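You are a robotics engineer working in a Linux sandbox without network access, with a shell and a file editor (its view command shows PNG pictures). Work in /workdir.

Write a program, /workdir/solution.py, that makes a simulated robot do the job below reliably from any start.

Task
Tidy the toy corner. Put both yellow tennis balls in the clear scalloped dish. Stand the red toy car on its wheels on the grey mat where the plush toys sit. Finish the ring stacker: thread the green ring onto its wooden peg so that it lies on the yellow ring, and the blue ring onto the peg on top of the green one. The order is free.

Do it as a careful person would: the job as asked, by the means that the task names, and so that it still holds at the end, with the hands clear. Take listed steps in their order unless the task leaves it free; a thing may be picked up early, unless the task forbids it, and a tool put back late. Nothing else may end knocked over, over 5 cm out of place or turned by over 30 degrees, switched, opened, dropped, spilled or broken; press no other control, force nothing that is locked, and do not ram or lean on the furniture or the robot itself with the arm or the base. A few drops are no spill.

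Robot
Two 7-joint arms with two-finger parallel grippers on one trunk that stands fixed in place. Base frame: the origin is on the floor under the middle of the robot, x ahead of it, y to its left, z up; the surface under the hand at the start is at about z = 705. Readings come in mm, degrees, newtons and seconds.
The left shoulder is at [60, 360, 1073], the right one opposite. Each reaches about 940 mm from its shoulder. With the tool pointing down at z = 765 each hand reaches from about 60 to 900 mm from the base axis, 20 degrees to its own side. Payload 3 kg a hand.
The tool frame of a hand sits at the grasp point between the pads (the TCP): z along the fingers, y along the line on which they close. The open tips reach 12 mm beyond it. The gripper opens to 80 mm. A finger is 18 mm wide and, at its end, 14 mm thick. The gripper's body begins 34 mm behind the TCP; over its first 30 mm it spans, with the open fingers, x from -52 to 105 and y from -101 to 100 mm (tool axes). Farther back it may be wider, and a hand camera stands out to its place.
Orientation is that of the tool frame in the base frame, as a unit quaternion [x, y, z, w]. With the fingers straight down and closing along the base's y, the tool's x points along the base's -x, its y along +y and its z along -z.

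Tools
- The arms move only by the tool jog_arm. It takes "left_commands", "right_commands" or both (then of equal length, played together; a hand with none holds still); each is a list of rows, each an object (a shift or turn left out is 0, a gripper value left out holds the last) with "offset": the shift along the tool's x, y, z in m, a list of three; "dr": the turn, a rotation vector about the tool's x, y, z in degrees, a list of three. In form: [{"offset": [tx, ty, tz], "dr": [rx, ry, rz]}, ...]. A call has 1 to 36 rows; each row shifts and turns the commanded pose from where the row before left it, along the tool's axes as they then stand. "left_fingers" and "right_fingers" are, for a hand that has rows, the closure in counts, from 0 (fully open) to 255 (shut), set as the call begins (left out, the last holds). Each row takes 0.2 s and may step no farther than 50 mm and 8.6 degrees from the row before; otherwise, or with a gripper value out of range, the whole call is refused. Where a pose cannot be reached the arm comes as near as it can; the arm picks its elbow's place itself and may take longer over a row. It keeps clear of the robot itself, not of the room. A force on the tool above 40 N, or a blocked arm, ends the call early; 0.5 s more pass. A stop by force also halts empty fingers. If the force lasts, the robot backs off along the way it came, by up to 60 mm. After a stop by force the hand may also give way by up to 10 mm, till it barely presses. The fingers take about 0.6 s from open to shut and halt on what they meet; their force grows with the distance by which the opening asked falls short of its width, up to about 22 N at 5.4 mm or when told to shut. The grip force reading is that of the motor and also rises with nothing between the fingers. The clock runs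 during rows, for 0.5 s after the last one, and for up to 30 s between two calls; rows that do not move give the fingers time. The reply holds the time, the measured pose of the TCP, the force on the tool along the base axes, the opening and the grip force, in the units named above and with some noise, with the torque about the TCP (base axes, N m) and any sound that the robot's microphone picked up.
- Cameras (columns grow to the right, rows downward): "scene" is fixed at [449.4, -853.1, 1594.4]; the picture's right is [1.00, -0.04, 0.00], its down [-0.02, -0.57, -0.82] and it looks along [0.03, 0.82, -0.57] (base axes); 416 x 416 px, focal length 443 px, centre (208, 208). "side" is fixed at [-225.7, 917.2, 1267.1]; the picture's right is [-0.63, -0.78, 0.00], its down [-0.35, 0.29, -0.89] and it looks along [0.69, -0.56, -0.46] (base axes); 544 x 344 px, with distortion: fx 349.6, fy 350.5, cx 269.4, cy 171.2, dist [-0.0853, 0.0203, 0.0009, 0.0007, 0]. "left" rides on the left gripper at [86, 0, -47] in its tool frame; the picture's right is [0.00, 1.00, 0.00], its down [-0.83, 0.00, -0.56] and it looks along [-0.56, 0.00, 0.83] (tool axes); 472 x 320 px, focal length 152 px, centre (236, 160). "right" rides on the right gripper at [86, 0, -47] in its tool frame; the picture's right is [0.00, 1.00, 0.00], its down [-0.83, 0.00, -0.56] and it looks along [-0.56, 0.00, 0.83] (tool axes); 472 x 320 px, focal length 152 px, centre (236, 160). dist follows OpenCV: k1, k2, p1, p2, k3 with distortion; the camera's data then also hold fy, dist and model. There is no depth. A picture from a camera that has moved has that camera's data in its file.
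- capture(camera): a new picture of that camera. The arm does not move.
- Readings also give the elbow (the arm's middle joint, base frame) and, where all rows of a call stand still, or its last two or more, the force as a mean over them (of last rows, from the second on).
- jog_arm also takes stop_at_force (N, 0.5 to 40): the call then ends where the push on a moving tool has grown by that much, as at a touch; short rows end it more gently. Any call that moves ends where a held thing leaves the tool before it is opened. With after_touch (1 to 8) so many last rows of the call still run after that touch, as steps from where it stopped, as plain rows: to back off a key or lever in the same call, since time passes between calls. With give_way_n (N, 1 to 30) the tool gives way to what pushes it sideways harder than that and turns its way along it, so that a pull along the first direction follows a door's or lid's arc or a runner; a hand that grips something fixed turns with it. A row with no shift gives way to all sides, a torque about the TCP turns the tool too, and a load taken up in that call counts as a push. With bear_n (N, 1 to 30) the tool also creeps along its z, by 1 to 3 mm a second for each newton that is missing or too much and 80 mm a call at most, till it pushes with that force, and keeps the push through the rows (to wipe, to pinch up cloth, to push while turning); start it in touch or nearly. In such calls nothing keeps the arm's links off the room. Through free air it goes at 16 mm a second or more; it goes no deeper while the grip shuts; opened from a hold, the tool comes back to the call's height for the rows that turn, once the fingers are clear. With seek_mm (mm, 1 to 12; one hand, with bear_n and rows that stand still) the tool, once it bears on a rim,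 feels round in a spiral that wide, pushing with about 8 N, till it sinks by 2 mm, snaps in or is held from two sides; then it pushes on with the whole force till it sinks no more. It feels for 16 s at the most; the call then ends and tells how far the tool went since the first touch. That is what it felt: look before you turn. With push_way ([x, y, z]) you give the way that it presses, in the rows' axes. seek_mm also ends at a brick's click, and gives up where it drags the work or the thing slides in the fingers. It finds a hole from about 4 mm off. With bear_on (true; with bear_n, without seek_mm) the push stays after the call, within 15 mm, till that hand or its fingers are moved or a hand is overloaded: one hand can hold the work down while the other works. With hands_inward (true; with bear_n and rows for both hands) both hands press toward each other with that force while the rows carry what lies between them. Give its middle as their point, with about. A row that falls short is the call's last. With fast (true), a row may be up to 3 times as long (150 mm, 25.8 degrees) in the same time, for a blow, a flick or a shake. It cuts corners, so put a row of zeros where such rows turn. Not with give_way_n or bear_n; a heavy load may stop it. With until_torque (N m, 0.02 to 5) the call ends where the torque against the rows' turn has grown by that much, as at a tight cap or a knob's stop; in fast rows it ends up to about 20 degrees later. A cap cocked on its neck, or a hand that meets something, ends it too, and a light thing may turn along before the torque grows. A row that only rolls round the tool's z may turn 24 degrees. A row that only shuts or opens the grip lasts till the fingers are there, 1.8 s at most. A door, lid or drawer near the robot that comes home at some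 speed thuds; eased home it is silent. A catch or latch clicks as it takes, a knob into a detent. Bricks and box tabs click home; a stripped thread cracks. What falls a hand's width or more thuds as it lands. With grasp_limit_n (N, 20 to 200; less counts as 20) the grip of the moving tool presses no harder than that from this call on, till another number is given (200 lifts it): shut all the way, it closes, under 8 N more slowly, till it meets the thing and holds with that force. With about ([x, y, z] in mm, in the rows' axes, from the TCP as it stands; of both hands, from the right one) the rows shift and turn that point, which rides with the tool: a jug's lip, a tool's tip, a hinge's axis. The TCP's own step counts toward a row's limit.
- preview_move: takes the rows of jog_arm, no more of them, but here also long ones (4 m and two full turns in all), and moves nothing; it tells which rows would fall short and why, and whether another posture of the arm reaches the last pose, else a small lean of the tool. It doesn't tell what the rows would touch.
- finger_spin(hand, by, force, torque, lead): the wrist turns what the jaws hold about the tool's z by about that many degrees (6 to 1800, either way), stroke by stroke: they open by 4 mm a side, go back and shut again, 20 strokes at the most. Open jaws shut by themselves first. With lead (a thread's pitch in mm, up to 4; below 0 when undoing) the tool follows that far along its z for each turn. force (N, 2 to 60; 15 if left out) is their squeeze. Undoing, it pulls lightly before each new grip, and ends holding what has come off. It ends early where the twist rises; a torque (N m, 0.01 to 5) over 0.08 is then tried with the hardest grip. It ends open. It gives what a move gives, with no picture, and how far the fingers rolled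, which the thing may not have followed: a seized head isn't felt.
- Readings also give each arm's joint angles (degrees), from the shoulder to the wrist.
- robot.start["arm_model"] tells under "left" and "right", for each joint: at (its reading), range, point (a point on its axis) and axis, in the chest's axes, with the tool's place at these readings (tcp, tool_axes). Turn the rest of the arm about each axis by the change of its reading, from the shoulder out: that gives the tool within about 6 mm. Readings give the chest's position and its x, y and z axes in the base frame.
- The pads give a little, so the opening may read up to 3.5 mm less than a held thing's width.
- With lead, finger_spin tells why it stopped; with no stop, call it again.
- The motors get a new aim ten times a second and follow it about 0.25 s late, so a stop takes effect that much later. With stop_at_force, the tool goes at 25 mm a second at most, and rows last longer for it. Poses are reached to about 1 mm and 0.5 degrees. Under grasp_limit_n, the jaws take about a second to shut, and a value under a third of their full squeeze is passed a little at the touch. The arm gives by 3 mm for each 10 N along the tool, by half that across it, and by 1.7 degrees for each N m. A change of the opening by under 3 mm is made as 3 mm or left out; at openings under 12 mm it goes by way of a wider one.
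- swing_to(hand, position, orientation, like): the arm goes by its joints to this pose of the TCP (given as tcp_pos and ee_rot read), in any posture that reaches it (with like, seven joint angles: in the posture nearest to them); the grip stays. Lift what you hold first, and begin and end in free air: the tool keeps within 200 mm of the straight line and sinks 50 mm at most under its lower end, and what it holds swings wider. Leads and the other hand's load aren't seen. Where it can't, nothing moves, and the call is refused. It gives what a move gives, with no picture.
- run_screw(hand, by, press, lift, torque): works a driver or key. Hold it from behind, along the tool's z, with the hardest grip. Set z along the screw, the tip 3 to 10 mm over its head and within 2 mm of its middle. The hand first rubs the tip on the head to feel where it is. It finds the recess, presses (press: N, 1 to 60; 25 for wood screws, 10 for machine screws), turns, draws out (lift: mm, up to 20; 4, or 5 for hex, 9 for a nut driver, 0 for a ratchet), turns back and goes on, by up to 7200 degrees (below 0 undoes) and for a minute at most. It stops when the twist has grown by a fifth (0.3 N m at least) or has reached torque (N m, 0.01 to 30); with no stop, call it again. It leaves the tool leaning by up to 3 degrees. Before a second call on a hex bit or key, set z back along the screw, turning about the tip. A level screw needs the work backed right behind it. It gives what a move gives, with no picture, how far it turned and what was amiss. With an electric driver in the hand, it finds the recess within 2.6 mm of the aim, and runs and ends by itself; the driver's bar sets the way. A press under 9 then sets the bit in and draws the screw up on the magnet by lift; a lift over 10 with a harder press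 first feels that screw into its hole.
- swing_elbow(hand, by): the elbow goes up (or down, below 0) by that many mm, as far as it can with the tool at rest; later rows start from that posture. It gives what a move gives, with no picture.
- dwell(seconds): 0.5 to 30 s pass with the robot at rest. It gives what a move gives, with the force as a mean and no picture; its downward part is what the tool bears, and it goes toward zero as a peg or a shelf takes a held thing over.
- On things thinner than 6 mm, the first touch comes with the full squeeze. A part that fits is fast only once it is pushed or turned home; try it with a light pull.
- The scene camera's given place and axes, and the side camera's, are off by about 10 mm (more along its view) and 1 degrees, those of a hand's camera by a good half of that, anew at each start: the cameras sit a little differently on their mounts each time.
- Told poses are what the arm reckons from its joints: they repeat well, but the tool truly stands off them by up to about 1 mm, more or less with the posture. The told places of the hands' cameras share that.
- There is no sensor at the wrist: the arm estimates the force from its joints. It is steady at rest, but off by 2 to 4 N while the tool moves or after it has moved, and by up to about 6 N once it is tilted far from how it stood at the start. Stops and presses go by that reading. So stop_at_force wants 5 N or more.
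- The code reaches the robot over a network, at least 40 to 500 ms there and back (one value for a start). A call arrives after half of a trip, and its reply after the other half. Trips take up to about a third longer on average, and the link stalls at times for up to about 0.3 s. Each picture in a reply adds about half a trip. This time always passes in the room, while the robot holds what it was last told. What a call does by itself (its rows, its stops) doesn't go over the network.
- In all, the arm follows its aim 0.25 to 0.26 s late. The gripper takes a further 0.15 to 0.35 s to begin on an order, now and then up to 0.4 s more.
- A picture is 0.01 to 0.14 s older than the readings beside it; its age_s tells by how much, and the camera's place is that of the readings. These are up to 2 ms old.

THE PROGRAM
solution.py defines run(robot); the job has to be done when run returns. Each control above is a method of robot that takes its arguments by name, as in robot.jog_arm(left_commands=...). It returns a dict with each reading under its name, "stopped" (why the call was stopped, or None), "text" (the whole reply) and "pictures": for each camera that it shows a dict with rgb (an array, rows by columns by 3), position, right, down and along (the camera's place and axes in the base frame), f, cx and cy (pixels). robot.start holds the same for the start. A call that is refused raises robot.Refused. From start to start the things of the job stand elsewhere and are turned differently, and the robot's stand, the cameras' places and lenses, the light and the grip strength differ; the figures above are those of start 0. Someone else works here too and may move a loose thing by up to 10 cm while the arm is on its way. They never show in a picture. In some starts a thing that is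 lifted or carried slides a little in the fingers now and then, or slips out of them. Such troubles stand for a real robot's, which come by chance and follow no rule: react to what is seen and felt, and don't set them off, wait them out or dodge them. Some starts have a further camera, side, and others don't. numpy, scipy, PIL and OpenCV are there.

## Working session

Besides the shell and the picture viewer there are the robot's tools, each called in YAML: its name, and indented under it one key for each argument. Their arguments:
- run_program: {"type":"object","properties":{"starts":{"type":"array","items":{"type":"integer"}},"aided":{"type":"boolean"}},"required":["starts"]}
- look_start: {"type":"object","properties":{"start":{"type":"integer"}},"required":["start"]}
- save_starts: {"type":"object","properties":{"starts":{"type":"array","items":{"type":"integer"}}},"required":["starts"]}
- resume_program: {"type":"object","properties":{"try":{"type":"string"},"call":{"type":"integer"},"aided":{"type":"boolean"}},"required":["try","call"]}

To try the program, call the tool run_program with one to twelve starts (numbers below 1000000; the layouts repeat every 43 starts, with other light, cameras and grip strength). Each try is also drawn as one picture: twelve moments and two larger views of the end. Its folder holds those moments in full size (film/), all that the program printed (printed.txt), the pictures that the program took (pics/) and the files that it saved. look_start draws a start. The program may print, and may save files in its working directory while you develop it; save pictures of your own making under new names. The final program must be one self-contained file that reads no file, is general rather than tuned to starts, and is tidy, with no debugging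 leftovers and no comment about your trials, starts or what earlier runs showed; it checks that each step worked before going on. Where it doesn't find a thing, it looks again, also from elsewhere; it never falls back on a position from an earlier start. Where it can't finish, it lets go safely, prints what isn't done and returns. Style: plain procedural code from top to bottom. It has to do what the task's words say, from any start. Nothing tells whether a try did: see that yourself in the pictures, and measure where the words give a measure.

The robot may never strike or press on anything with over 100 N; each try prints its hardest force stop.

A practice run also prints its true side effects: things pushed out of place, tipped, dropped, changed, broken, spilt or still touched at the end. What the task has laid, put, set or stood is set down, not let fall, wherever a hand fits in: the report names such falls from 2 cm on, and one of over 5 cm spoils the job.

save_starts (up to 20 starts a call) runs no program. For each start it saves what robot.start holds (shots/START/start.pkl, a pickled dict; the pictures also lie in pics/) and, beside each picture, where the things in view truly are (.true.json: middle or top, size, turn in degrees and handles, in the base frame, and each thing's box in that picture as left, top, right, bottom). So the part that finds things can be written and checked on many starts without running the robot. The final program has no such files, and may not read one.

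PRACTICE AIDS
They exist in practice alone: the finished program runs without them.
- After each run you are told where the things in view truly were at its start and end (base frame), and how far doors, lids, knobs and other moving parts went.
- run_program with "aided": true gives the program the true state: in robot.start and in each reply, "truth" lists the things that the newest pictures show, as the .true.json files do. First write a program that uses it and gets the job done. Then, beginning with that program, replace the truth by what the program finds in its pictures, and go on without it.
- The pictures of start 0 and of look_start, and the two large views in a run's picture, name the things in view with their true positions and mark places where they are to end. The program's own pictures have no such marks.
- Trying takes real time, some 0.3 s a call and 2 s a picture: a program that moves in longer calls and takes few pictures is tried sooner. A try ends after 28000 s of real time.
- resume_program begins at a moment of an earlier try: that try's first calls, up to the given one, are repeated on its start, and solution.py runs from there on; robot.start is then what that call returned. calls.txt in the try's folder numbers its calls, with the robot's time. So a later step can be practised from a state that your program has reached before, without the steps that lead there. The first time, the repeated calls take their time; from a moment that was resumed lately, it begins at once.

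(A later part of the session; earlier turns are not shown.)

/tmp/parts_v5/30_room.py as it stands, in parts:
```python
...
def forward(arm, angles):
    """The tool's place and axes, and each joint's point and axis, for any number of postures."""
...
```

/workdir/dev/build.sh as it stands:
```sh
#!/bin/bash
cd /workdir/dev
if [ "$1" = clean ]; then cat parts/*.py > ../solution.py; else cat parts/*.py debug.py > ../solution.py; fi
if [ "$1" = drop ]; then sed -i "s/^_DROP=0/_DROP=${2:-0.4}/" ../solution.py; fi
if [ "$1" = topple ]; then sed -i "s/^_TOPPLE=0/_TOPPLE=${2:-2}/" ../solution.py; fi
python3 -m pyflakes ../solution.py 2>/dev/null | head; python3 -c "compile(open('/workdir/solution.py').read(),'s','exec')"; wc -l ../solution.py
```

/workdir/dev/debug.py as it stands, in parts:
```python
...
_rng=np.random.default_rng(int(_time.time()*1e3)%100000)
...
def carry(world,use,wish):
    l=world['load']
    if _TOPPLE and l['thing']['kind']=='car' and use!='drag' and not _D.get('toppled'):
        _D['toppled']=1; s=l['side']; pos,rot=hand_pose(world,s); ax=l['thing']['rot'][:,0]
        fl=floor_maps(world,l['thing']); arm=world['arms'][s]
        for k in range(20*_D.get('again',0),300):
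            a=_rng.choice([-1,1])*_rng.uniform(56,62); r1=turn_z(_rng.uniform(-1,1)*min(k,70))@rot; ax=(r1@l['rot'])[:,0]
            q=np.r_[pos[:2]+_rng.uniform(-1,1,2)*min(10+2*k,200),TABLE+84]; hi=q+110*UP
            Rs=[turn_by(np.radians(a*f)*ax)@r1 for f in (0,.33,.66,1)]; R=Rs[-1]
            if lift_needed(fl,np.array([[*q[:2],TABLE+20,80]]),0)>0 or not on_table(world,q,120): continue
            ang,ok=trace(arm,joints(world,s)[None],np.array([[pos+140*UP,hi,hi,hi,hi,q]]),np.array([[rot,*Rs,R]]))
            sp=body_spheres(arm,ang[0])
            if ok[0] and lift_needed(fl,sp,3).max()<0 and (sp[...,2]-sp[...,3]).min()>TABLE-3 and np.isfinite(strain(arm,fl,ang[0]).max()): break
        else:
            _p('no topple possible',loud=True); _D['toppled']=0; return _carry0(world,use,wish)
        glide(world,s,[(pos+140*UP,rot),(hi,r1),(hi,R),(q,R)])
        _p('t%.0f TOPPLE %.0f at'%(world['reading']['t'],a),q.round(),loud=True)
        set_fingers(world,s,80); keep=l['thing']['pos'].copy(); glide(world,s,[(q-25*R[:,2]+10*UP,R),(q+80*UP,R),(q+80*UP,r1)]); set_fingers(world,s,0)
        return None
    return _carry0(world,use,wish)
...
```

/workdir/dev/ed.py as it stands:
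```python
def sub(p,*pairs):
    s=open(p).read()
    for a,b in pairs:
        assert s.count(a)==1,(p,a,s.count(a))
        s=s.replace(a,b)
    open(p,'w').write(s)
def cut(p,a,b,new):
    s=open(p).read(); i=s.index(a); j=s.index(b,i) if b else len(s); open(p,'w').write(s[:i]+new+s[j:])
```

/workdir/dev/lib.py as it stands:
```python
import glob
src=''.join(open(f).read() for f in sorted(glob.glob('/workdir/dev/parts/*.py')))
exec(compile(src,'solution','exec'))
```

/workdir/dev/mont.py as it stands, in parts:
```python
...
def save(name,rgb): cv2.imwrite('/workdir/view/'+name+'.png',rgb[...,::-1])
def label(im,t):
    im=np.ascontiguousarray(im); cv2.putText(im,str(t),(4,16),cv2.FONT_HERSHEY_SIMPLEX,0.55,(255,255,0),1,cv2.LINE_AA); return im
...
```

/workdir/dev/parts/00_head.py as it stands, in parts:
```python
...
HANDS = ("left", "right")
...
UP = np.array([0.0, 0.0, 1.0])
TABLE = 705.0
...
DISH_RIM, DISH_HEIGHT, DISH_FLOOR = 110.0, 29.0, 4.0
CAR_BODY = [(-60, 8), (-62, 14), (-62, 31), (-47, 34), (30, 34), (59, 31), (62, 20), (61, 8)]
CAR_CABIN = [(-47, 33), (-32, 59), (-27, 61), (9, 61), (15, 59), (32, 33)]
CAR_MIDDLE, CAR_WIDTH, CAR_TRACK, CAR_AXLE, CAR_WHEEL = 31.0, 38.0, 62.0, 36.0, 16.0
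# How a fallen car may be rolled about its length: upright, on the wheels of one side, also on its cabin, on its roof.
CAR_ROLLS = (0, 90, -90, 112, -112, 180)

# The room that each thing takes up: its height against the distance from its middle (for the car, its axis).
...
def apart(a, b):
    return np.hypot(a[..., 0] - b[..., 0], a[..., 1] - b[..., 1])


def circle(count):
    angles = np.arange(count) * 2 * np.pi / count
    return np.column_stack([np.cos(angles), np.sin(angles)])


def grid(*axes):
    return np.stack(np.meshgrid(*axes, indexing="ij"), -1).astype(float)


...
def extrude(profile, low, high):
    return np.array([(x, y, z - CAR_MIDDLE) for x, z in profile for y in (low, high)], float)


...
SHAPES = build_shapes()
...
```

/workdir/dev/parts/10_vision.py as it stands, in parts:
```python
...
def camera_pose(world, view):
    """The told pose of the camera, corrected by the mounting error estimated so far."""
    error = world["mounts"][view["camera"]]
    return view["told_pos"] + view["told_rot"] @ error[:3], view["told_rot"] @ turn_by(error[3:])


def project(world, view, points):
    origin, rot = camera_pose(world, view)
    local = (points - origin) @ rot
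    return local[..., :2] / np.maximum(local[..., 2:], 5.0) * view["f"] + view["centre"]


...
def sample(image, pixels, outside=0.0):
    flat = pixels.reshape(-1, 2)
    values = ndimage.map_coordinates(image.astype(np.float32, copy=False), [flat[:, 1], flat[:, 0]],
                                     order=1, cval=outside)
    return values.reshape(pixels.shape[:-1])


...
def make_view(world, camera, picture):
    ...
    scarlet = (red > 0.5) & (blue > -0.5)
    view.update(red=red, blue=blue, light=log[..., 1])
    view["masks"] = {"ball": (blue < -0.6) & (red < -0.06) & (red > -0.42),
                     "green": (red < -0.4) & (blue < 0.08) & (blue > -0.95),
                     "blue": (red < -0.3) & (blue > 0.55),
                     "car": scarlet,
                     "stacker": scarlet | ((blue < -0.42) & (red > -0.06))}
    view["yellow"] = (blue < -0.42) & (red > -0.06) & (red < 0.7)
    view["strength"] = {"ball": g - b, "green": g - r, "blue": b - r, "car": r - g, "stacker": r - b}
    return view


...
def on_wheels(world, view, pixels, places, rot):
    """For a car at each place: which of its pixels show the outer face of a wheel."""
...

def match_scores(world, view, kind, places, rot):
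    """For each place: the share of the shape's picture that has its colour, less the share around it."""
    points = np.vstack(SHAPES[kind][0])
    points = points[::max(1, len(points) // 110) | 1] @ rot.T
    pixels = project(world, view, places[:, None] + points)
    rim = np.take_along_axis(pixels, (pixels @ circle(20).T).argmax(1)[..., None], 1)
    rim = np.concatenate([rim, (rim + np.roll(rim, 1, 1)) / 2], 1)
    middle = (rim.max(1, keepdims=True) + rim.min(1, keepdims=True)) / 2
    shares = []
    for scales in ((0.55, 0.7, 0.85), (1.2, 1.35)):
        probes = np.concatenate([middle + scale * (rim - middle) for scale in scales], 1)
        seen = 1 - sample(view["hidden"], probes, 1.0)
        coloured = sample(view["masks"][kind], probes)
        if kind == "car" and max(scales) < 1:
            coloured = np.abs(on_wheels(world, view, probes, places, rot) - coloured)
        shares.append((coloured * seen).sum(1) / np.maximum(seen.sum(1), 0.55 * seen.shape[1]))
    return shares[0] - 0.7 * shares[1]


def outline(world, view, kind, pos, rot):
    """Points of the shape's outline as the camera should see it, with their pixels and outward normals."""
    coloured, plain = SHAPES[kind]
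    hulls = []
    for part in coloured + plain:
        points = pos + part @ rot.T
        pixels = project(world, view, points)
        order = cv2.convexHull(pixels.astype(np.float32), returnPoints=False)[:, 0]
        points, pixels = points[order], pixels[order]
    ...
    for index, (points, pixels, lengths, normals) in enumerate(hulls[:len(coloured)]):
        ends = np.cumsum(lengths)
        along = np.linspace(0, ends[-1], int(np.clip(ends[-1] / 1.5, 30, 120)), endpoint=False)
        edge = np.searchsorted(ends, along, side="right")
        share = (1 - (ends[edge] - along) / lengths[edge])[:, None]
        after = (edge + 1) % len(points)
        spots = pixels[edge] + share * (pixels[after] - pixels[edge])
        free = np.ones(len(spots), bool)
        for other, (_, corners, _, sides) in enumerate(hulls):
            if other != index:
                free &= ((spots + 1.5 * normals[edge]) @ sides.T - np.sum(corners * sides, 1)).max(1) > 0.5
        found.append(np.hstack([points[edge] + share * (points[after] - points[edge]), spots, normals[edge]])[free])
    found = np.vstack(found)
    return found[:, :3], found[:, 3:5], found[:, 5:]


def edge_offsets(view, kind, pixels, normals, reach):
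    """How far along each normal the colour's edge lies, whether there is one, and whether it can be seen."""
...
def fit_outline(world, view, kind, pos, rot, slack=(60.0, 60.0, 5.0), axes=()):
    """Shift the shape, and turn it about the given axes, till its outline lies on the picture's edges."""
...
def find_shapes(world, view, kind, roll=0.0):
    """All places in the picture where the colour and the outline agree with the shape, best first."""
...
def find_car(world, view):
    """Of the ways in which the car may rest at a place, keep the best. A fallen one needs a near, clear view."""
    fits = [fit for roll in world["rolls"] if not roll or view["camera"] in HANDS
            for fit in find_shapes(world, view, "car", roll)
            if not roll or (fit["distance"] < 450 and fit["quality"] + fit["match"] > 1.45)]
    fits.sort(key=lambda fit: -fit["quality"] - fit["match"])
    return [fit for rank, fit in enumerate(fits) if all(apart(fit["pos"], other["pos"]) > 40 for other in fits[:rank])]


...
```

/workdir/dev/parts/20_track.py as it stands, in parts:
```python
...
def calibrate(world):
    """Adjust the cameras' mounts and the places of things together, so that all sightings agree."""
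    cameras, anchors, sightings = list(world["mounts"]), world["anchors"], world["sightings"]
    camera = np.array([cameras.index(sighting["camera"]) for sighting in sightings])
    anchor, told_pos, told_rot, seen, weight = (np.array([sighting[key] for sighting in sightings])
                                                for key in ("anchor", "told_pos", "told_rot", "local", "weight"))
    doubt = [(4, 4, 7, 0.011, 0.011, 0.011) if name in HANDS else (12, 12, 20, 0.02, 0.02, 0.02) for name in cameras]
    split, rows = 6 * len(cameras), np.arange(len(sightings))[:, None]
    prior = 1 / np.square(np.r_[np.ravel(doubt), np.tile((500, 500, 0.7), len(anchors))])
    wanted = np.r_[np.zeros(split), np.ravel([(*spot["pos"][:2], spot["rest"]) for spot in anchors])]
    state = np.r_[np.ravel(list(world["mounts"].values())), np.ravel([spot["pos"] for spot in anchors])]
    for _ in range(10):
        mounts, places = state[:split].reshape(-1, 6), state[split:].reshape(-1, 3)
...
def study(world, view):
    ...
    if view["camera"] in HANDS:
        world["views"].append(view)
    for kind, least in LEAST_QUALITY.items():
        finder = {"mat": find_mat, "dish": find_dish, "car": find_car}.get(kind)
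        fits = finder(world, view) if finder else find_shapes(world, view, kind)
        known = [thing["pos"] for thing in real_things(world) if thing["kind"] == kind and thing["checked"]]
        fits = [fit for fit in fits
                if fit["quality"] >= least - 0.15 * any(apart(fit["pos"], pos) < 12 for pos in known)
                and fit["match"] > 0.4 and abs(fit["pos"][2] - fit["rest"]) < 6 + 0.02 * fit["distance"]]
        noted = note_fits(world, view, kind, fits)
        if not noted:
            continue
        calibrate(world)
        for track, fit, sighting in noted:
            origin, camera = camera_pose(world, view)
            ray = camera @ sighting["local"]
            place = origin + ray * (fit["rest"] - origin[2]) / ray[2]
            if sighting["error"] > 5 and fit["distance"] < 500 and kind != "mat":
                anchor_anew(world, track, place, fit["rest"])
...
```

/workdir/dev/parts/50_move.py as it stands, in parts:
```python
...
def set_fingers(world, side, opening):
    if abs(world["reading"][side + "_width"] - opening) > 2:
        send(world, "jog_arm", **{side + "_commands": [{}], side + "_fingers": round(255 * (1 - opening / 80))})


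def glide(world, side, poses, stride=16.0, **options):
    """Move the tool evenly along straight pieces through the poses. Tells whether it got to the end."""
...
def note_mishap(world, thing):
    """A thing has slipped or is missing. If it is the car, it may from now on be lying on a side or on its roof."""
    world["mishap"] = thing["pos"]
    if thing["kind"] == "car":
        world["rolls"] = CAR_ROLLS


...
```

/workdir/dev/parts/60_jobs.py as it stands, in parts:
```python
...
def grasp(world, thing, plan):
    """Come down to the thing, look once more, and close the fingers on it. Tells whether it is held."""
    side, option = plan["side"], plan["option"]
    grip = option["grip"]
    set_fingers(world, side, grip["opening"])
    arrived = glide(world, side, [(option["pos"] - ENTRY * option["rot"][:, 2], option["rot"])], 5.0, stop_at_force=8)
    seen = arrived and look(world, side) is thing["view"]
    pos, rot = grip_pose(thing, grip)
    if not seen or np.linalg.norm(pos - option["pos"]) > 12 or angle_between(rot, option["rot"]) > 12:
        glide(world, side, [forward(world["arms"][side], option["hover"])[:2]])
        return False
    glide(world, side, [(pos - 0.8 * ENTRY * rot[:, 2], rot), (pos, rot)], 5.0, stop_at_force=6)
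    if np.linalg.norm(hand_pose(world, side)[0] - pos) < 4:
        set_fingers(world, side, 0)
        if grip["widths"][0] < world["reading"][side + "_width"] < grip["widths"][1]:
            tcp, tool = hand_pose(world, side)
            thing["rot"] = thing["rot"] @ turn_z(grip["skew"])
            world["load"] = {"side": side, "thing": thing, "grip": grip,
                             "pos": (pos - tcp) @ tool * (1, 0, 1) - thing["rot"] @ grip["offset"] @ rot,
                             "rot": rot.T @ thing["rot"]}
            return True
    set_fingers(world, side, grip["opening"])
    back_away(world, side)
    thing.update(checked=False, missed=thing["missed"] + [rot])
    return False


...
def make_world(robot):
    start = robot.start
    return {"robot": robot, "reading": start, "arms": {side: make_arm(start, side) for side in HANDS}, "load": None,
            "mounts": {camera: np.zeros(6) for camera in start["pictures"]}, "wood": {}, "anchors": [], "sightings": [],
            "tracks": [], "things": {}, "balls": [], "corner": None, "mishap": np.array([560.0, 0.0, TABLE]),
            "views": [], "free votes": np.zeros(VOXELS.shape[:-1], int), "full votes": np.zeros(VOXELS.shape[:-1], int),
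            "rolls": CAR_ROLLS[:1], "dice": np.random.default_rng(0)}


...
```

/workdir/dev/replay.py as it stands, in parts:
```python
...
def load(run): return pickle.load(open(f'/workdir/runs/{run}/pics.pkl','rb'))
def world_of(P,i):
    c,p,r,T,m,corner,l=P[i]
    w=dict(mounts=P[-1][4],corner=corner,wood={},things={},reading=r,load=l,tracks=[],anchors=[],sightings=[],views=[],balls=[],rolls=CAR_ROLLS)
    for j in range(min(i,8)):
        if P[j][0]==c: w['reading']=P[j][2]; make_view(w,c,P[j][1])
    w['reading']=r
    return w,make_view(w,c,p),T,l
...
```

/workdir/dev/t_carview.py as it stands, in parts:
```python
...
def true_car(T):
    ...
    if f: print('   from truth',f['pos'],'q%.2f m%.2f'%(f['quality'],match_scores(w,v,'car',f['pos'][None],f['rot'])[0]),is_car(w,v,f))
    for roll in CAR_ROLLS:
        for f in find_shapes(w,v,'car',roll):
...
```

View /workdir/view/a.png

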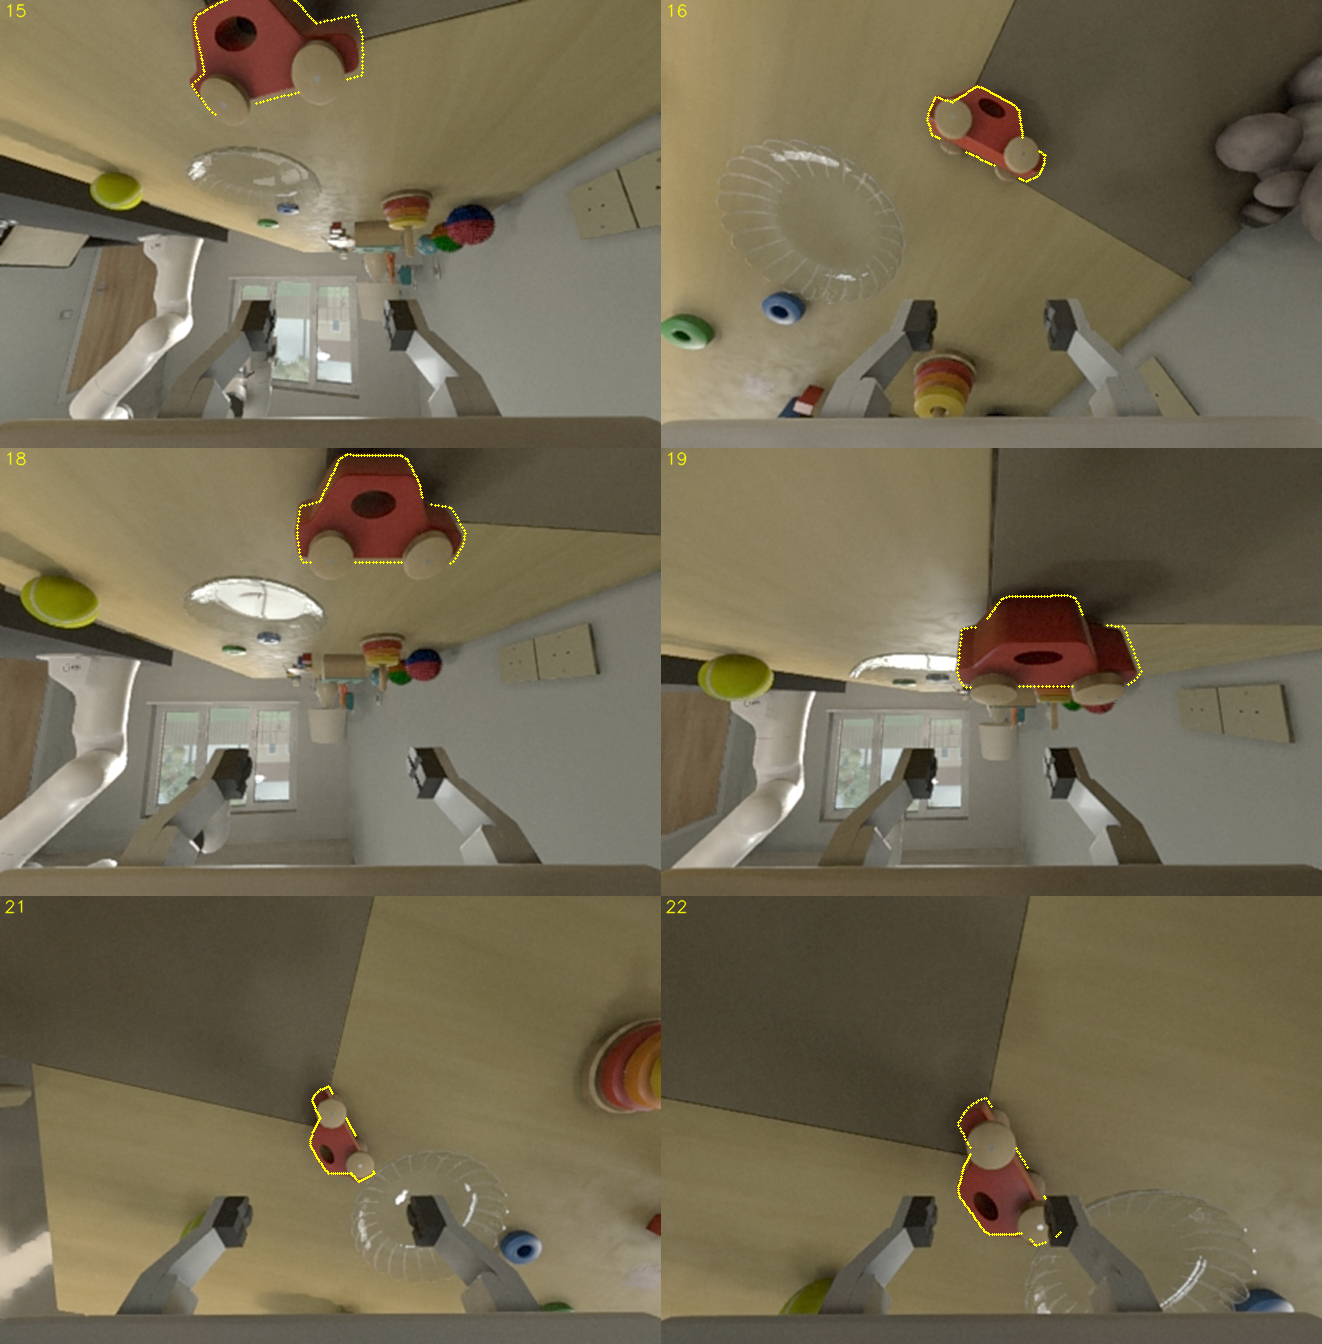

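```bash
cd /workdir/runs; sed -n '/t127 forget/,/t317 grasp/p' 035_start8/log.txt | grep -v -E '^  #' | sed -E 's/(ma|di|st|ba|gr|bl)\??\(q[^]]*\]//g' | cut -c1-150 | head -60; sed -n '/t174 approach/,/t235 grasp/p' 035_start6/log.txt | grep -v swing_to | sed -E 's/(ma|di|st|ba|gr|bl)\??\(q[^]]*\]//g' | cut -c1-150 | head -30
```

```text
t127 forget car@[770. 272. 736.] (0.0s)
t127 check_on car False (6.5s)
t127 plan_pick car@[719. 469. 736.] left roll c3.0 head 130 lean 53 -> [719. 469. 736.] (0.4s)
 #57 look 15 left      ca(q0.82 d266)[ 0.6 -2.7]y-1 r-90tilt90
t135 plan_pick car@[720. 469. 736.] left roll c2.5 head 128 lean 53 -> [720. 469. 736.] (0.4s)
 #61 look 16 left   ca(q0.75 d169)[ 0.4 -2.8]y-2 r-90tilt90
t151 grasp car left roll True (0.9s)
t155 glide short by [ 10.7 -10.   28.2] (0.0s)
 #67 look 17 left  
      moved toy car [719.0, 472.0, 736.0] -> [712.0, 465.0, 734.0]
 #70 look 18 left    
 #75 look 19 left   
t179 forget car@[695. 504. 736.] (0.0s)
t179 check_on car False (6.0s)
 #78 look 20 left      
 #79 look 21 scene       
 #83 look 22 left     ca(q0.65 d316)[ 1.6 -0.9]y-1 r-112tilt112
 #84 look 23 scene       
t199 plan_pick car@[714. 464. 736.] left roll c5.2 head 127 lean 63 -> [714. 464. 736.] (0.4s)
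 #89 look 24 left     ca(q0.66 d267)[ 0.2 -2.2]y-1 r-112tilt112
t210 plan_pick car@[712. 463. 736.] left roll c3.7 head 127 lean 63 -> [712. 463. 736.] (0.4s)
 #93 look 25 left    ca(q0.63 d174)[-0.3 -3.1]y-1 r-112tilt112
t226 grasp car left roll True (1.0s)
 #99 look 26 left   
      moved toy car [712.0, 465.0, 734.0] -> [713.0, 494.0, 736.0]
 #104 look 27 left    ca(q0.77 d243)[-2.3 -1.3]y-1 r0
t250 check_on car True (3.7s)
t250 plan_pick car@[711. 493. 736.] left roll c3.0 head 121 lean 25 -> [711. 493. 736.] (0.3s)
t250 plan_pick car@[711. 493. 736.] left roll c3.0 head 121 lean 25 -> [711. 493. 736.] (0.3s)
 #110 look 28 left    ca(q0.71 d220)[ 0.3 -0.7]y-0 r0 
t265 plan_pick car@[713. 493. 736.] left roll c2.2 head 122 lean 25 -> [713. 493. 736.] (0.3s)
 #114 look 29 left 
t280 grasp car left roll False (1.9s)
LAID, roll seen 0 True
t280 plan_pick car@[713. 493. 736.] left roll c2.2 head 122 lean 25 -> [713. 493. 736.] (0.3s)
t280 plan_pick car@[713. 493. 736.] left roll c2.2 head 122 lean 25 -> [713. 493. 736.] (0.2s)
 #118 look 30 left    ca(q0.81 d221)[ 0.7 -0.6]y-1 r0
t283 plan_pick car@[714. 493. 736.] left roll c2.2 head 121 lean 25 -> [714. 493. 736.] (0.3s)
 #122 look 31 left 
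t298 grasp car left roll False (2.1s)
LAID, roll seen 0 True
t298 plan_pick car@[714. 493. 736.] left place c1.9 head 31 lean 24 -> [797. 486. 736.] (0.8s)
 #126 look 32 left    ca(q0.92 d237)[-1.4 -1.3]y-0 r0
t303 plan_pick car@[712. 493. 736.] left place c1.5 head 32 lean 24 -> [787. 486. 736.] (0.8s)
 #129 look 33 left   ca(q0.93 d141)[-0.6 -0.9]y0 r0
t317 grasp car left place True (0.9s)
t174 approach car FAILED (4.1s)
 #79 look 20 left    ca(q0.75 d251)[-1.7  0.8]y2 r90tilt90
t180 check_on car True (2.6s)
t180 plan_pick car@[715. 240. 736.] left roll c2.9 head 106 lean 38 -> [715. 240. 736.] (0.6s)
 #81 look 21 left  ca(q0.82 d210)[-1.3  0.3]y-0 r90tilt90  
t186 plan_pick car@[716. 239. 736.] left roll c2.6 head 104 lean 38 -> [716. 239. 736.] (0.6s)
  #82 t190 jog_arm l 1  p [676.4 249.1 909.7] q [-28, 27, 34, 117, 39, 35, -106]  F [-1.8, -1.2, 2.4] w 80.1  
  #83 t191 jog_arm l 1 80 p [676.4 248.9 909.8] q [-28, 27, 34, 117, 39, 35, -106]  F [-2.0, -1.1, 2.1] w 55.0  
  #84 t196 jog_arm l 20  p [675.5 249.4 810.6] q [-26, 41, 33, 115, 39, 26, -113]  F [-0.5, 0.4, 1.1] w 55.0  
 #85 look 22 left  ca(q0.84 d147)[-0.4 -1.5]y-0 r90tilt90  
  #86 t201 jog_arm l 11  p [685.2 217.5 770.9] q [-22, 48, 32, 110, 38, 22, -112]  F [-0.7, 0.9, 0.9] w 55.0  
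  #87 t203 jog_arm l 1 255 p [685.2 217.6 771. ] q [-22, 48, 32, 110, 38, 22, -112]  F [-1.3, -0.2, 2.9] w 32.3  
t203 grasp car left roll True (2.5s)
  #88 t209 jog_arm l 25  p [702.8 140.1 740.6] q [38, 71, -19, 57, -12, 80, -45]  F [0.9, 0.2, -1.0] w 32.3  
  #89 t210 jog_arm l 1 80 p [702.8 140.  740.4] q [38, 71, -19, 58, -12, 79, -45]  F [0.8, 0.7, -0.5] w 55.2  
  #90 t213 jog_arm l 10  p [710.  108.4 878.3] q [39, 62, -19, 53, -13, 93, -48]  F [0.6, 0.4, -2.3] w 55.2  
 #91 look 23 left   ca(q1.00 d254)[-0.8 -1.6]y0 r0 
      moved toy car [717.0, 239.0, 736.0] -> [738.0, 187.0, 736.0]
t213 plan_pick car@[737. 185. 736.] NONE (0.3s)
t213 plan_pick car@[737. 185. 736.] left place c2.1 head 20 lean 24 -> [796. 385. 736.] (0.9s)
  #92 t217 jog_arm l 1 0 p [710.1 108.4 878.3] q [39, 62, -19, 53, -13, 93, -48]  F [0.6, 0.7, -2.2] w 80.1  
 #95 look 24 left   ca(q0.99 d252)[-1.4 -1.6]y-0 r0  
t221 plan_pick car@[737. 185. 736.] left place c1.4 head 20 lean 24 -> [796. 385. 736.] (0.9s)
  #96 t224 jog_arm l 1  p [715.1 177.4 892.8] q [36, 31, -21, 112, -13, 20, -128]  F [0.3, 0.3, -0.7] w 80.1  
  #97 t229 jog_arm l 21  p [713.8 177.4 793.2] q [34, 43, -19, 109, -14, 11, -125]  F [-0.7, 0.6, 0.2] w 80.1  
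 #98 look 25 left   ca(q1.00 d155)[-0.6 -1.8]y-0 r0
  #99 t233 jog_arm l 11  p [734.4 184.  746.5] q [31, 52, -17, 102, -14, 10, -125]  F [0.6, 0.2, 0.0] w 80.1  
  #100 t235 jog_arm l 1 255 p [734.4 184.  746.6] q [31, 52, -17, 102, -14, 10, -125]  F [0.6, 0.2, 0.2] w 38.1  
t235 grasp car left place True (1.2s)
```

```bash
cd /workdir/dev; cat > t_side.py <<'E'
from t_carview import *
ims=[]
for run,i in (('035_start4',16),('035_start4',18),('035_start4',22),('035_start6',22),('035_start8',16),('035_start6',21)):
    P=load(run); w,v,T,l=world_of(P,i-1); c,R=true_car(T)
    near=np.sign((camera_pose(w,v)[0]-c)@R[:,1]); s=4
    g=grid(np.arange(72,-8,-1/s),np.arange(-75,75,1/s)); pts=np.stack([g[...,1],np.full(g.shape[:2],near*19.),g[...,0]-31],-1)
    px=project(w,v,c+pts@R.T); im=gam(np.stack([sample(v['rgb'][...,k],px) for k in range(3)],-1).clip(0,255).astype(np.uint8)).copy()
    for prof in (CAR_BODY,CAR_CABIN):
        cv2.polylines(im,[np.array([((x+75)*s,(72-z)*s) for x,z in prof],np.int32)],True,(255,255,0),1)
    ims.append(label(im,'%s %d'%(run,i)))
save('a',mont.grid(ims,2))
E
python3 t_side.py
```

```text
(no output)
```

View /workdir/view/a.png

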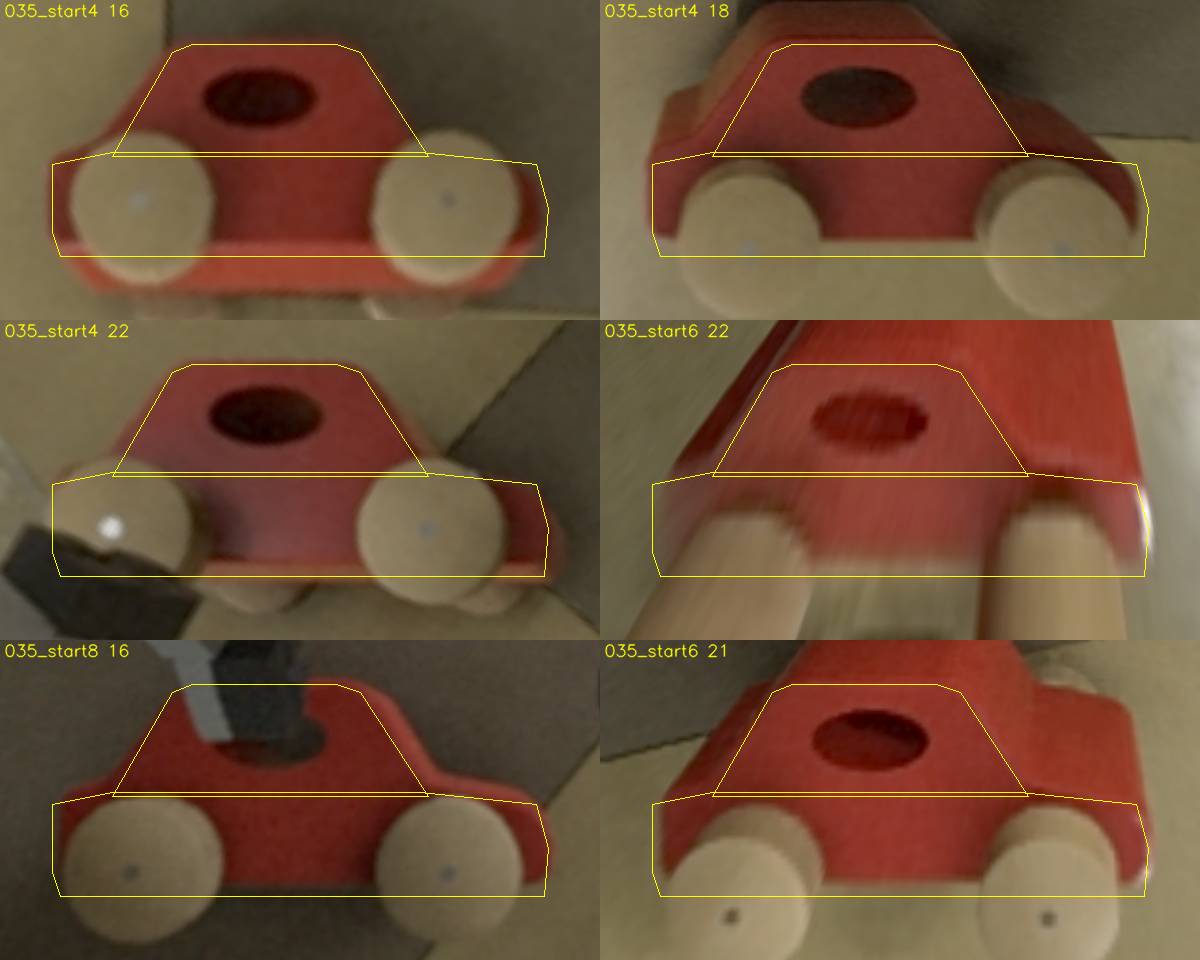

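```bash
cd /workdir/dev; cat > t_profile.py <<'E'
from t_carview import *
import glob,time
rng=np.random.default_rng(0); S=[]
for run in sorted(glob.glob('/workdir/runs/03[245]_*')):
    P=load(run.split('/')[-1])
    for i,(c,p,r,T,m,corner,l) in enumerate(P):
        if c not in HANDS or l is not None: continue
        tc=true_car(T); u=[u for u in T if u['name']=='toy car']
        if tc is None or u[0]['tilt'] not in (0,90,112,180): continue
        d=np.linalg.norm(tc[0]-p['position'])
        if d>340 or rng.random()>(1 if u[0]['tilt'] in(90,112) else 0.3): continue
        w,v,T,l=world_of(P,i); f=fit_outline(w,v,'car',*tc,slack=(3,3,1.5),axes=[UP])
        if f is None: continue
        keep={k:v[k] for k in('camera','f','centre','told_pos','told_rot')}; keep.update(hidden=v['hidden'].astype(np.float32),masks={'car':v['masks']['car'].astype(np.float32)},strength={'car':v['strength']['car'].astype(np.float32)})
        S.append(({'mounts':w['mounts']},keep,tc,u[0]['tilt']))
print(len(S),sum(s[3]>0 for s in S))
def score(body,cabin,show=False):
    SHAPES['car']=([extrude(p,-19,19) for p in (body,cabin)],SHAPES['car'][1]); L=[];Q=[]
    for w,v,(c,R),t in S:
        pts,px,nm=outline(w,v,'car',c,R); off,good,seen=edge_offsets(v,'car',px,nm,3.0)
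        if good.sum()<12: L.append(1); continue
        A=np.column_stack([nm,np.sum(nm[:,::-1]*(1,-1)*(px-px.mean(0)),1)/40,np.ones(len(nm))]); x=np.zeros(4)
        for _ in range(4):
            wt=good/(1+((off-A@x)/0.7)**2); x=np.linalg.solve(A.T@(wt[:,None]*A)+np.diag([2,2,2,40.]),A.T@(wt*off))
        e=(off-A@x)**2; L.append((np.where(good,e/(e+0.6),1)*seen).sum()/max(1,seen.sum()))
        if show:
            f=fit_outline(w,v,'car',c,R,axes=[UP]); Q.append((t>0,f['quality'],np.linalg.norm(f['pos']-c)) if f else (t>0,0,9))
    if show:
        Q=np.array(Q,float); print('  q upright %.3f lying %.3f  err %.2f %.2f'%(Q[Q[:,0]==0,1].mean(),Q[Q[:,0]==1,1].mean(),Q[Q[:,0]==0,2].mean(),Q[Q[:,0]==1,2].mean()))
    return np.mean(L)
print(score(CAR_BODY,CAR_CABIN,True))
B=np.array([(-61,12),(-62,18),(-62,30),(-58,34),(-48,36),(33,36),(56,32),(61,27),(62,18),(60,12)],float)
C=np.array([(-50,35),(-33,59),(-28,62),(12,62),(17,59),(34,35)],float)
best=score(B,C,True); print(best); t0=time.time()
for rnd in range(3):
    ch=0
    for M in (B,C):
        for i in range(len(M)):
            for j in (0,1):
                for d in (1,-1):
                    moved=False
                    while True:
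                        M[i,j]+=d; s=score(B,C)
                        if s<best-2e-4: best=s; ch+=1; moved=True
                        else: M[i,j]-=d; break
                    if moved: break
    print(rnd,best,B.astype(int).tolist(),C.astype(int).tolist(),'%.0fs'%(time.time()-t0),flush=True)
    if not ch: break
score(B,C,True)
E
python3 t_profile.py
```

```text
100 49
  q upright 0.939 lying 0.685  err 2.11 2.61
0.33339551705699777
  q upright 0.934 lying 0.741  err 2.04 1.61
0.2989561677559468
0 0.2712493862216267 [[-60, 11], [-61, 18], [-63, 30], [-59, 35], [-48, 38], [33, 36], [55, 32], [61, 27], [62, 17], [60, 12]] [[-51, 35], [-33, 59], [-28, 62], [12, 62], [16, 59], [32, 36]] 8s
1 0.26856857630973285 [[-60, 11], [-61, 18], [-63, 30], [-59, 35], [-49, 38], [33, 35], [55, 32], [61, 27], [62, 17], [60, 12]] [[-52, 35], [-33, 59], [-28, 62], [11, 62], [16, 59], [32, 36]] 15s
2 0.26630989508908354 [[-61, 11], [-61, 18], [-63, 30], [-59, 35], [-49, 38], [33, 35], [55, 32], [61, 27], [62, 17], [58, 12]] [[-52, 35], [-33, 59], [-28, 62], [11, 62], [16, 59], [32, 36]] 22s
  q upright 0.952 lying 0.754  err 2.23 1.56
```

```bash
cd /workdir/dev; python3 - <<'E'
from ed import *
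sub('parts/00_head.py',("CAR_BODY = [(-60, 8), (-62, 14), (-62, 31), (-47, 34), (30, 34), (59, 31), (62, 20), (61, 8)]\nCAR_CABIN = [(-47, 33), (-32, 59), (-27, 61), (9, 61), (15, 59), (32, 33)]",
"CAR_BODY = [(-60, 12), (-62, 18), (-63, 30), (-59, 35), (-49, 37), (33, 35), (55, 32), (61, 27), (62, 17), (59, 12)]\nCAR_CABIN = [(-52, 35), (-33, 59), (-28, 62), (11, 62), (16, 59), (33, 35)]"))
E
cat > t_resid.py <<'E'
from t_carview import *
ims=[]
for run,i in (('035_start4',15),('035_start4',21),('035_start4',22),('035_start8',24),('035_start8',25),('035_start8',29)):
    P=load(run); w,v,T,l=world_of(P,i-1); c,R=true_car(T); f=fit_outline(w,v,'car',c,R,axes=[UP])
    pts,px,nm=outline(w,v,'car',f['pos'],f['rot']); off,good,seen=edge_offsets(v,'car',px,nm,2.0); s=3
    o=np.clip(px.mean(0)-(75,55),0,(472-150,320-110)).astype(int)
    rgb=gam(v['rgb'].clip(0,255).astype(np.uint8)); m=v['masks']['car']
    im=up(rgb[o[1]:o[1]+110,o[0]:o[0]+150],s).copy(); mm=up((m*255).astype(np.uint8)[o[1]:o[1]+110,o[0]:o[0]+150],s)
    cs,_=cv2.findContours((mm>128).astype(np.uint8),cv2.RETR_LIST,cv2.CHAIN_APPROX_NONE); cv2.drawContours(im,cs,-1,(255,255,255),1)
    for (x,y),g,e,sn in zip((px-o+0.5)*s,good,off,seen): cv2.circle(im,(int(x),int(y)),2,(128,128,128) if not sn else (0,255,0) if g and abs(e)<1.4 else (255,255,0) if g else (0,120,255),-1)
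    ims.append(label(im,'%s %d q%.2f'%(run,i,f['quality'])))
save('a',mont.grid(ims,3))
E
python3 t_resid.py
```

```text
(no output)
```

View /workdir/view/a.png

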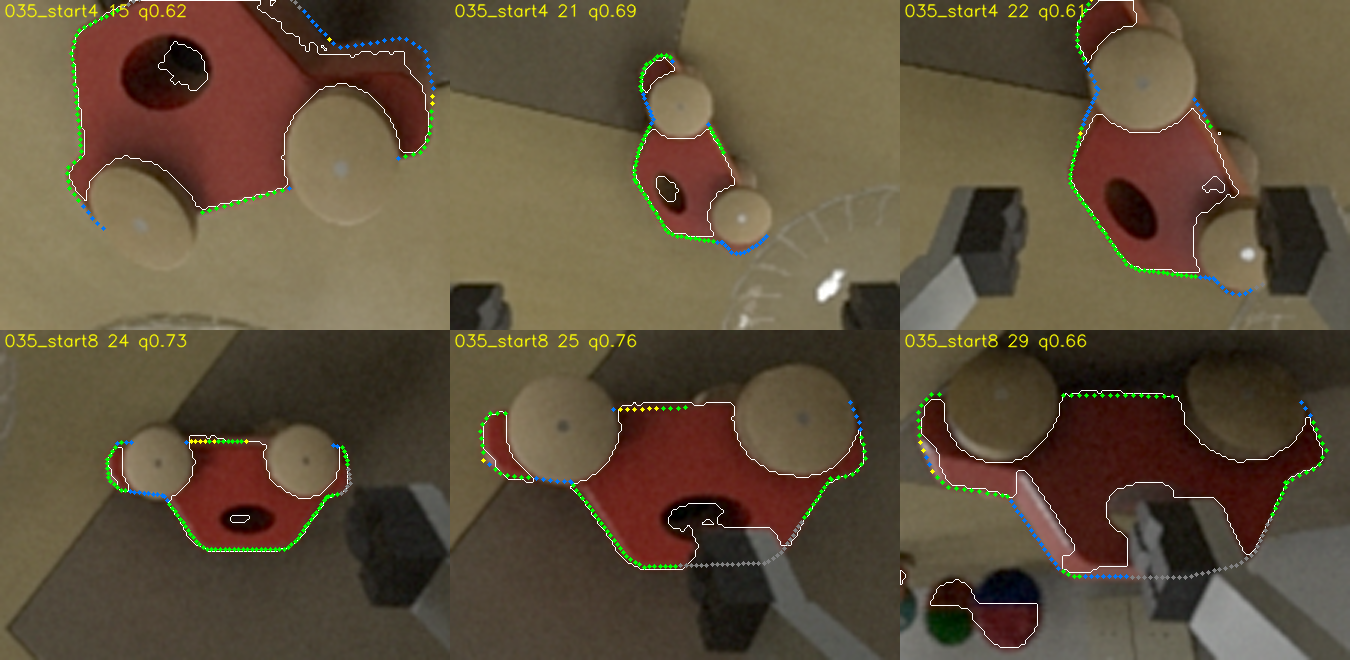

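```bash
cd /workdir/dev; python3 - <<'E'
from ed import *
sub('parts/10_vision.py',('''        for other, (_, corners, _, sides) in enumerate(hulls):
            if other != index:
                free &= ((spots + 1.5 * normals[edge]) @ sides.T - np.sum(corners * sides, 1)).max(1) > 0.5
''','''        for others, step in ((hulls[:index] + hulls[index + 1:], 1.5), (hulls[len(coloured):], -2.5)):
            for _, corners, _, sides in others:
                free &= ((spots + step * normals[edge]) @ sides.T - np.sum(corners * sides, 1)).max(1) > 0.5
'''),
('''    fits = [fit for roll in world["rolls"] if not roll or view["camera"] in HANDS
            for fit in find_shapes(world, view, "car", roll)
''','''    fits = [dict(fit, rest=fit["rest"] + height - CAR_MIDDLE) for roll, height in CAR_RESTS.items()
            if not roll or (world["car lost"] and view["camera"] in HANDS)
            for fit in find_shapes(world, view, "car", roll)
'''))
sub('parts/00_head.py',('''# How a fallen car may be rolled about its length: upright, on the wheels of one side, also on its cabin, on its roof.
CAR_ROLLS = (0, 90, -90, 112, -112, 180)
''','''# The ways in which the car can rest, as its roll about its length and the height of its middle:
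# upright, on the wheels of one side, on those wheels and its cabin, and on its roof.
CAR_RESTS = {0: 31.0, 90: 31.0, -90: 31.0, 112: 29.0, -112: 29.0, 180: 31.0}
'''))
sub('parts/50_move.py',('''    if thing["kind"] == "car":
        world["rolls"] = CAR_ROLLS
''','''    world["car lost"] |= thing["kind"] == "car"
'''))
sub('parts/60_jobs.py',('"rolls": CAR_ROLLS[:1]','"car lost": False'),
('''        glide(world, side, [forward(world["arms"][side], option["hover"])[:2]])
        return False
''','''        glide(world, side, [forward(world["arms"][side], option["hover"])[:2]])
        thing["missed"].append(option["rot"])
        return False
'''),
('''    thing.update(checked=False, missed=thing["missed"] + [rot])
''','''    thing["missed"].append(rot)
    thing["checked"] = False
'''))
sub('parts/20_track.py',('''                and fit["match"] > 0.4 and abs(fit["pos"][2] - fit["rest"]) < 6 + 0.02 * fit["distance"]]
''','''                and fit["match"] > 0.4
                and abs(fit["pos"][2] - fit["rest"]) < (12 if kind == "car" else 6) + 0.02 * fit["distance"]]
'''))
sub('replay.py',("rolls=CAR_ROLLS)","**{'car lost':True})"))
sub('t_carview.py',("CAR_ROLLS","CAR_RESTS"))
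E
cat > t_find.py <<'E'
# unprimed search of the car in recorded pictures; stores all fits
from t_carview import *
import glob,time,collections,lib
def variant(name):
    s=lib.src[lib.src.index('def match_scores'):lib.src.index('def outline')]
    if name=='excl': s=s.replace('coloured = np.abs(on_wheels(world, view, probes, places, rot) - coloured)','seen = seen * ~on_wheels(world, view, probes, places, rot)').replace('0.55 * seen.shape[1]','(0.35 if kind=="car" else 0.55) * seen.shape[1]')
    if name=='plain': s=s.replace('kind == "car" and max(scales) < 1','False')
    exec(s,lib.__dict__)
variant(sys.argv[1]); rng=np.random.default_rng(0); out=[]; t0=time.time()
for run in sorted(glob.glob('/workdir/runs/'+sys.argv[2])):
    name=run.split('/')[-1]; P=load(name)
    for i,(c,p,r,T,m,corner,l) in enumerate(P):
        if c not in HANDS or l is not None: continue
        u=[u for u in T if u['name']=='toy car']; tc=true_car(T)
        if rng.random()>(1 if u and u[0]['tilt']>45 else 0.3): continue
        w,v,T,l=world_of(P,i)
        d=np.linalg.norm(tc[0]-v['told_pos']) if tc else 9999
        vis=tc is not None and sample(v['hidden'],project(w,v,tc[0]+30*np.column_stack([circle(8),np.zeros(8)])),1.0).mean()<0.2
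        out.append((name,i+1,tc,u[0]['tilt'] if u else 0,d,vis,[dict(f,roll=roll) for roll in CAR_RESTS for f in find_shapes(w,v,'car',roll)]))
pickle.dump(out,open('/tmp/find_%s.pkl'%sys.argv[1],'wb')); print(len(out),time.time()-t0)
E
cat > t_find2.py <<'E'
import pickle,sys,collections
from lib import *
for nm in sys.argv[2:]:
  O=pickle.load(open('/tmp/find_%s.pkl'%nm,'rb')); S=collections.Counter(); fs=[]; ts=[]; G=float(sys.argv[1])
  for name,i,tc,tilt,d,vis,fits in O:
    fits=[f for f in fits if f['quality']>=0.6 and f['match']>0.4 and abs(f['pos'][2]-f['rest'])<12+0.02*f['distance'] and (not f['roll'] or f['distance']<450)]
    fits.sort(key=lambda f:-f['quality']-f['match']); sc=lambda f:f['quality']+f['match']
    at=[f for f in fits if tc is not None and apart(f['pos'],tc[0])<45]
    fs+=[(round(sc(f),2),name[4:],i,f['roll'],round(f['distance'])) for f in fits if not any(f is g for g in at) and f['distance']<600]
    at=[f for f in at if not f['roll'] or sc(f)>G]
    if tc is not None and vis and d<400 and tilt in (0,90,112,180):
        ok=at and at[0]['rot'][2]@tc[1][2]*0==0 and abs(at[0]['rot'][:,2]@tc[1][:,2])>0.985 and at[0]['rot'][:,2]@tc[1][:,2]>0
        k='ok' if ok else 'wrong' if at else 'miss'; S['%d %s'%(tilt,k)]+=1
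        if ok and tilt: ts.append(sc(at[0]))
        if k=='wrong': print(' ',k,name,i,tilt,'d%.0f'%d,[(f['roll'],round(f['quality'],2),round(f['match'],2)) for f in at])
  print(nm,sorted(S.items())); print('  true',np.sort(ts).round(2)[:12]); print('  false',len(fs),sorted(fs)[::-1][:8])
E
(python3 t_find.py inv '03[245]_*' & python3 t_find.py excl '03[245]_*'; wait); python3 t_find2.py 1.3 inv excl
```

```text
152 261.7424657344818
152 269.20373272895813
  wrong 035_start4 16 112 d242 [(-90, np.float64(0.68), np.float32(0.82))]
  wrong 035_start6 18 90 d262 [(112, np.float64(0.95), np.float32(0.85)), (-90, np.float64(0.63), np.float32(0.79))]
  wrong 035_start8 17 112 d284 [(-90, np.float64(0.69), np.float32(0.79))]
  wrong 035_start8 20 112 d304 [(-90, np.float64(0.61), np.float32(0.83))]
inv [('0 ok', 53), ('112 ok', 14), ('112 wrong', 3), ('180 ok', 16), ('90 ok', 29), ('90 wrong', 1)]
  true [1.46 1.49 1.51 1.53 1.53 1.53 1.53 1.54 1.55 1.55 1.56 1.56]
  false 35 [(np.float64(1.59), 'start3', 12, -90, 350), (np.float64(1.52), 'start5', 14, -112, 422), (np.float64(1.45), 'start10', 7, -90, 405), (np.float64(1.39), 'start3', 12, 90, 350), (np.float64(1.37), 'start5', 15, -112, 427), (np.float64(1.37), 'start10', 3, 112, 357), (np.float64(1.36), 'start9', 18, 112, 436), (np.float64(1.34), 'start5', 18, -112, 422)]
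  wrong 035_start6 18 90 d262 [(112, np.float64(0.94), np.float32(0.76)), (90, np.float64(0.99), np.float32(0.6))]
  wrong 035_start8 17 112 d284 [(-90, np.float64(0.72), np.float32(0.92)), (112, np.float64(0.82), np.float32(0.65))]
excl [('0 ok', 53), ('112 miss', 1), ('112 ok', 15), ('112 wrong', 1), ('180 ok', 16), ('90 miss', 2), ('90 ok', 27), ('90 wrong', 1)]
  true [1.36 1.37 1.41 1.42 1.42 1.42 1.43 1.44 1.44 1.45 1.45 1.47]
  false 40 [(np.float64(1.68), 'start3', 12, 180, 350), (np.float64(1.68), 'start10', 7, 90, 405), (np.float64(1.67), 'start10', 7, -90, 405), (np.float64(1.57), 'start3', 12, -90, 350), (np.float64(1.55), 'start3', 12, -112, 352), (np.float64(1.49), 'start3', 12, 90, 350), (np.float64(1.47), 'start5', 11, 112, 432), (np.float64(1.42), 'start9', 18, -90, 440)]
```

```bash
cd /workdir/dev; python3 - <<'E'
from ed import *
sub('debug.py',("a=_rng.choice([-1,1])*_rng.uniform(56,62);","a=_rng.choice([-1,1])*(_rng.uniform(82,90) if _TOPPLE==4 else _rng.uniform(56,62));"),
("min(10+2*k,200),TABLE+84]","min(10+2*k,200),TABLE+(108 if _TOPPLE==4 else 84)]"),
("set_fingers(world,s,80); keep=l['thing']['pos'].copy(); glide(world,s,[(q-25*R[:,2]+10*UP,R),(q+80*UP,R),(q+80*UP,r1)])","set_fingers(world,s,50); glide(world,s,[(q-45*R[:,2],R),(q-45*R[:,2]+80*UP,R),(q+80*UP,r1)])"))
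E
./build.sh topple 4; awk 'length>120' parts/*.py
```

```text
1739 ../solution.py
```

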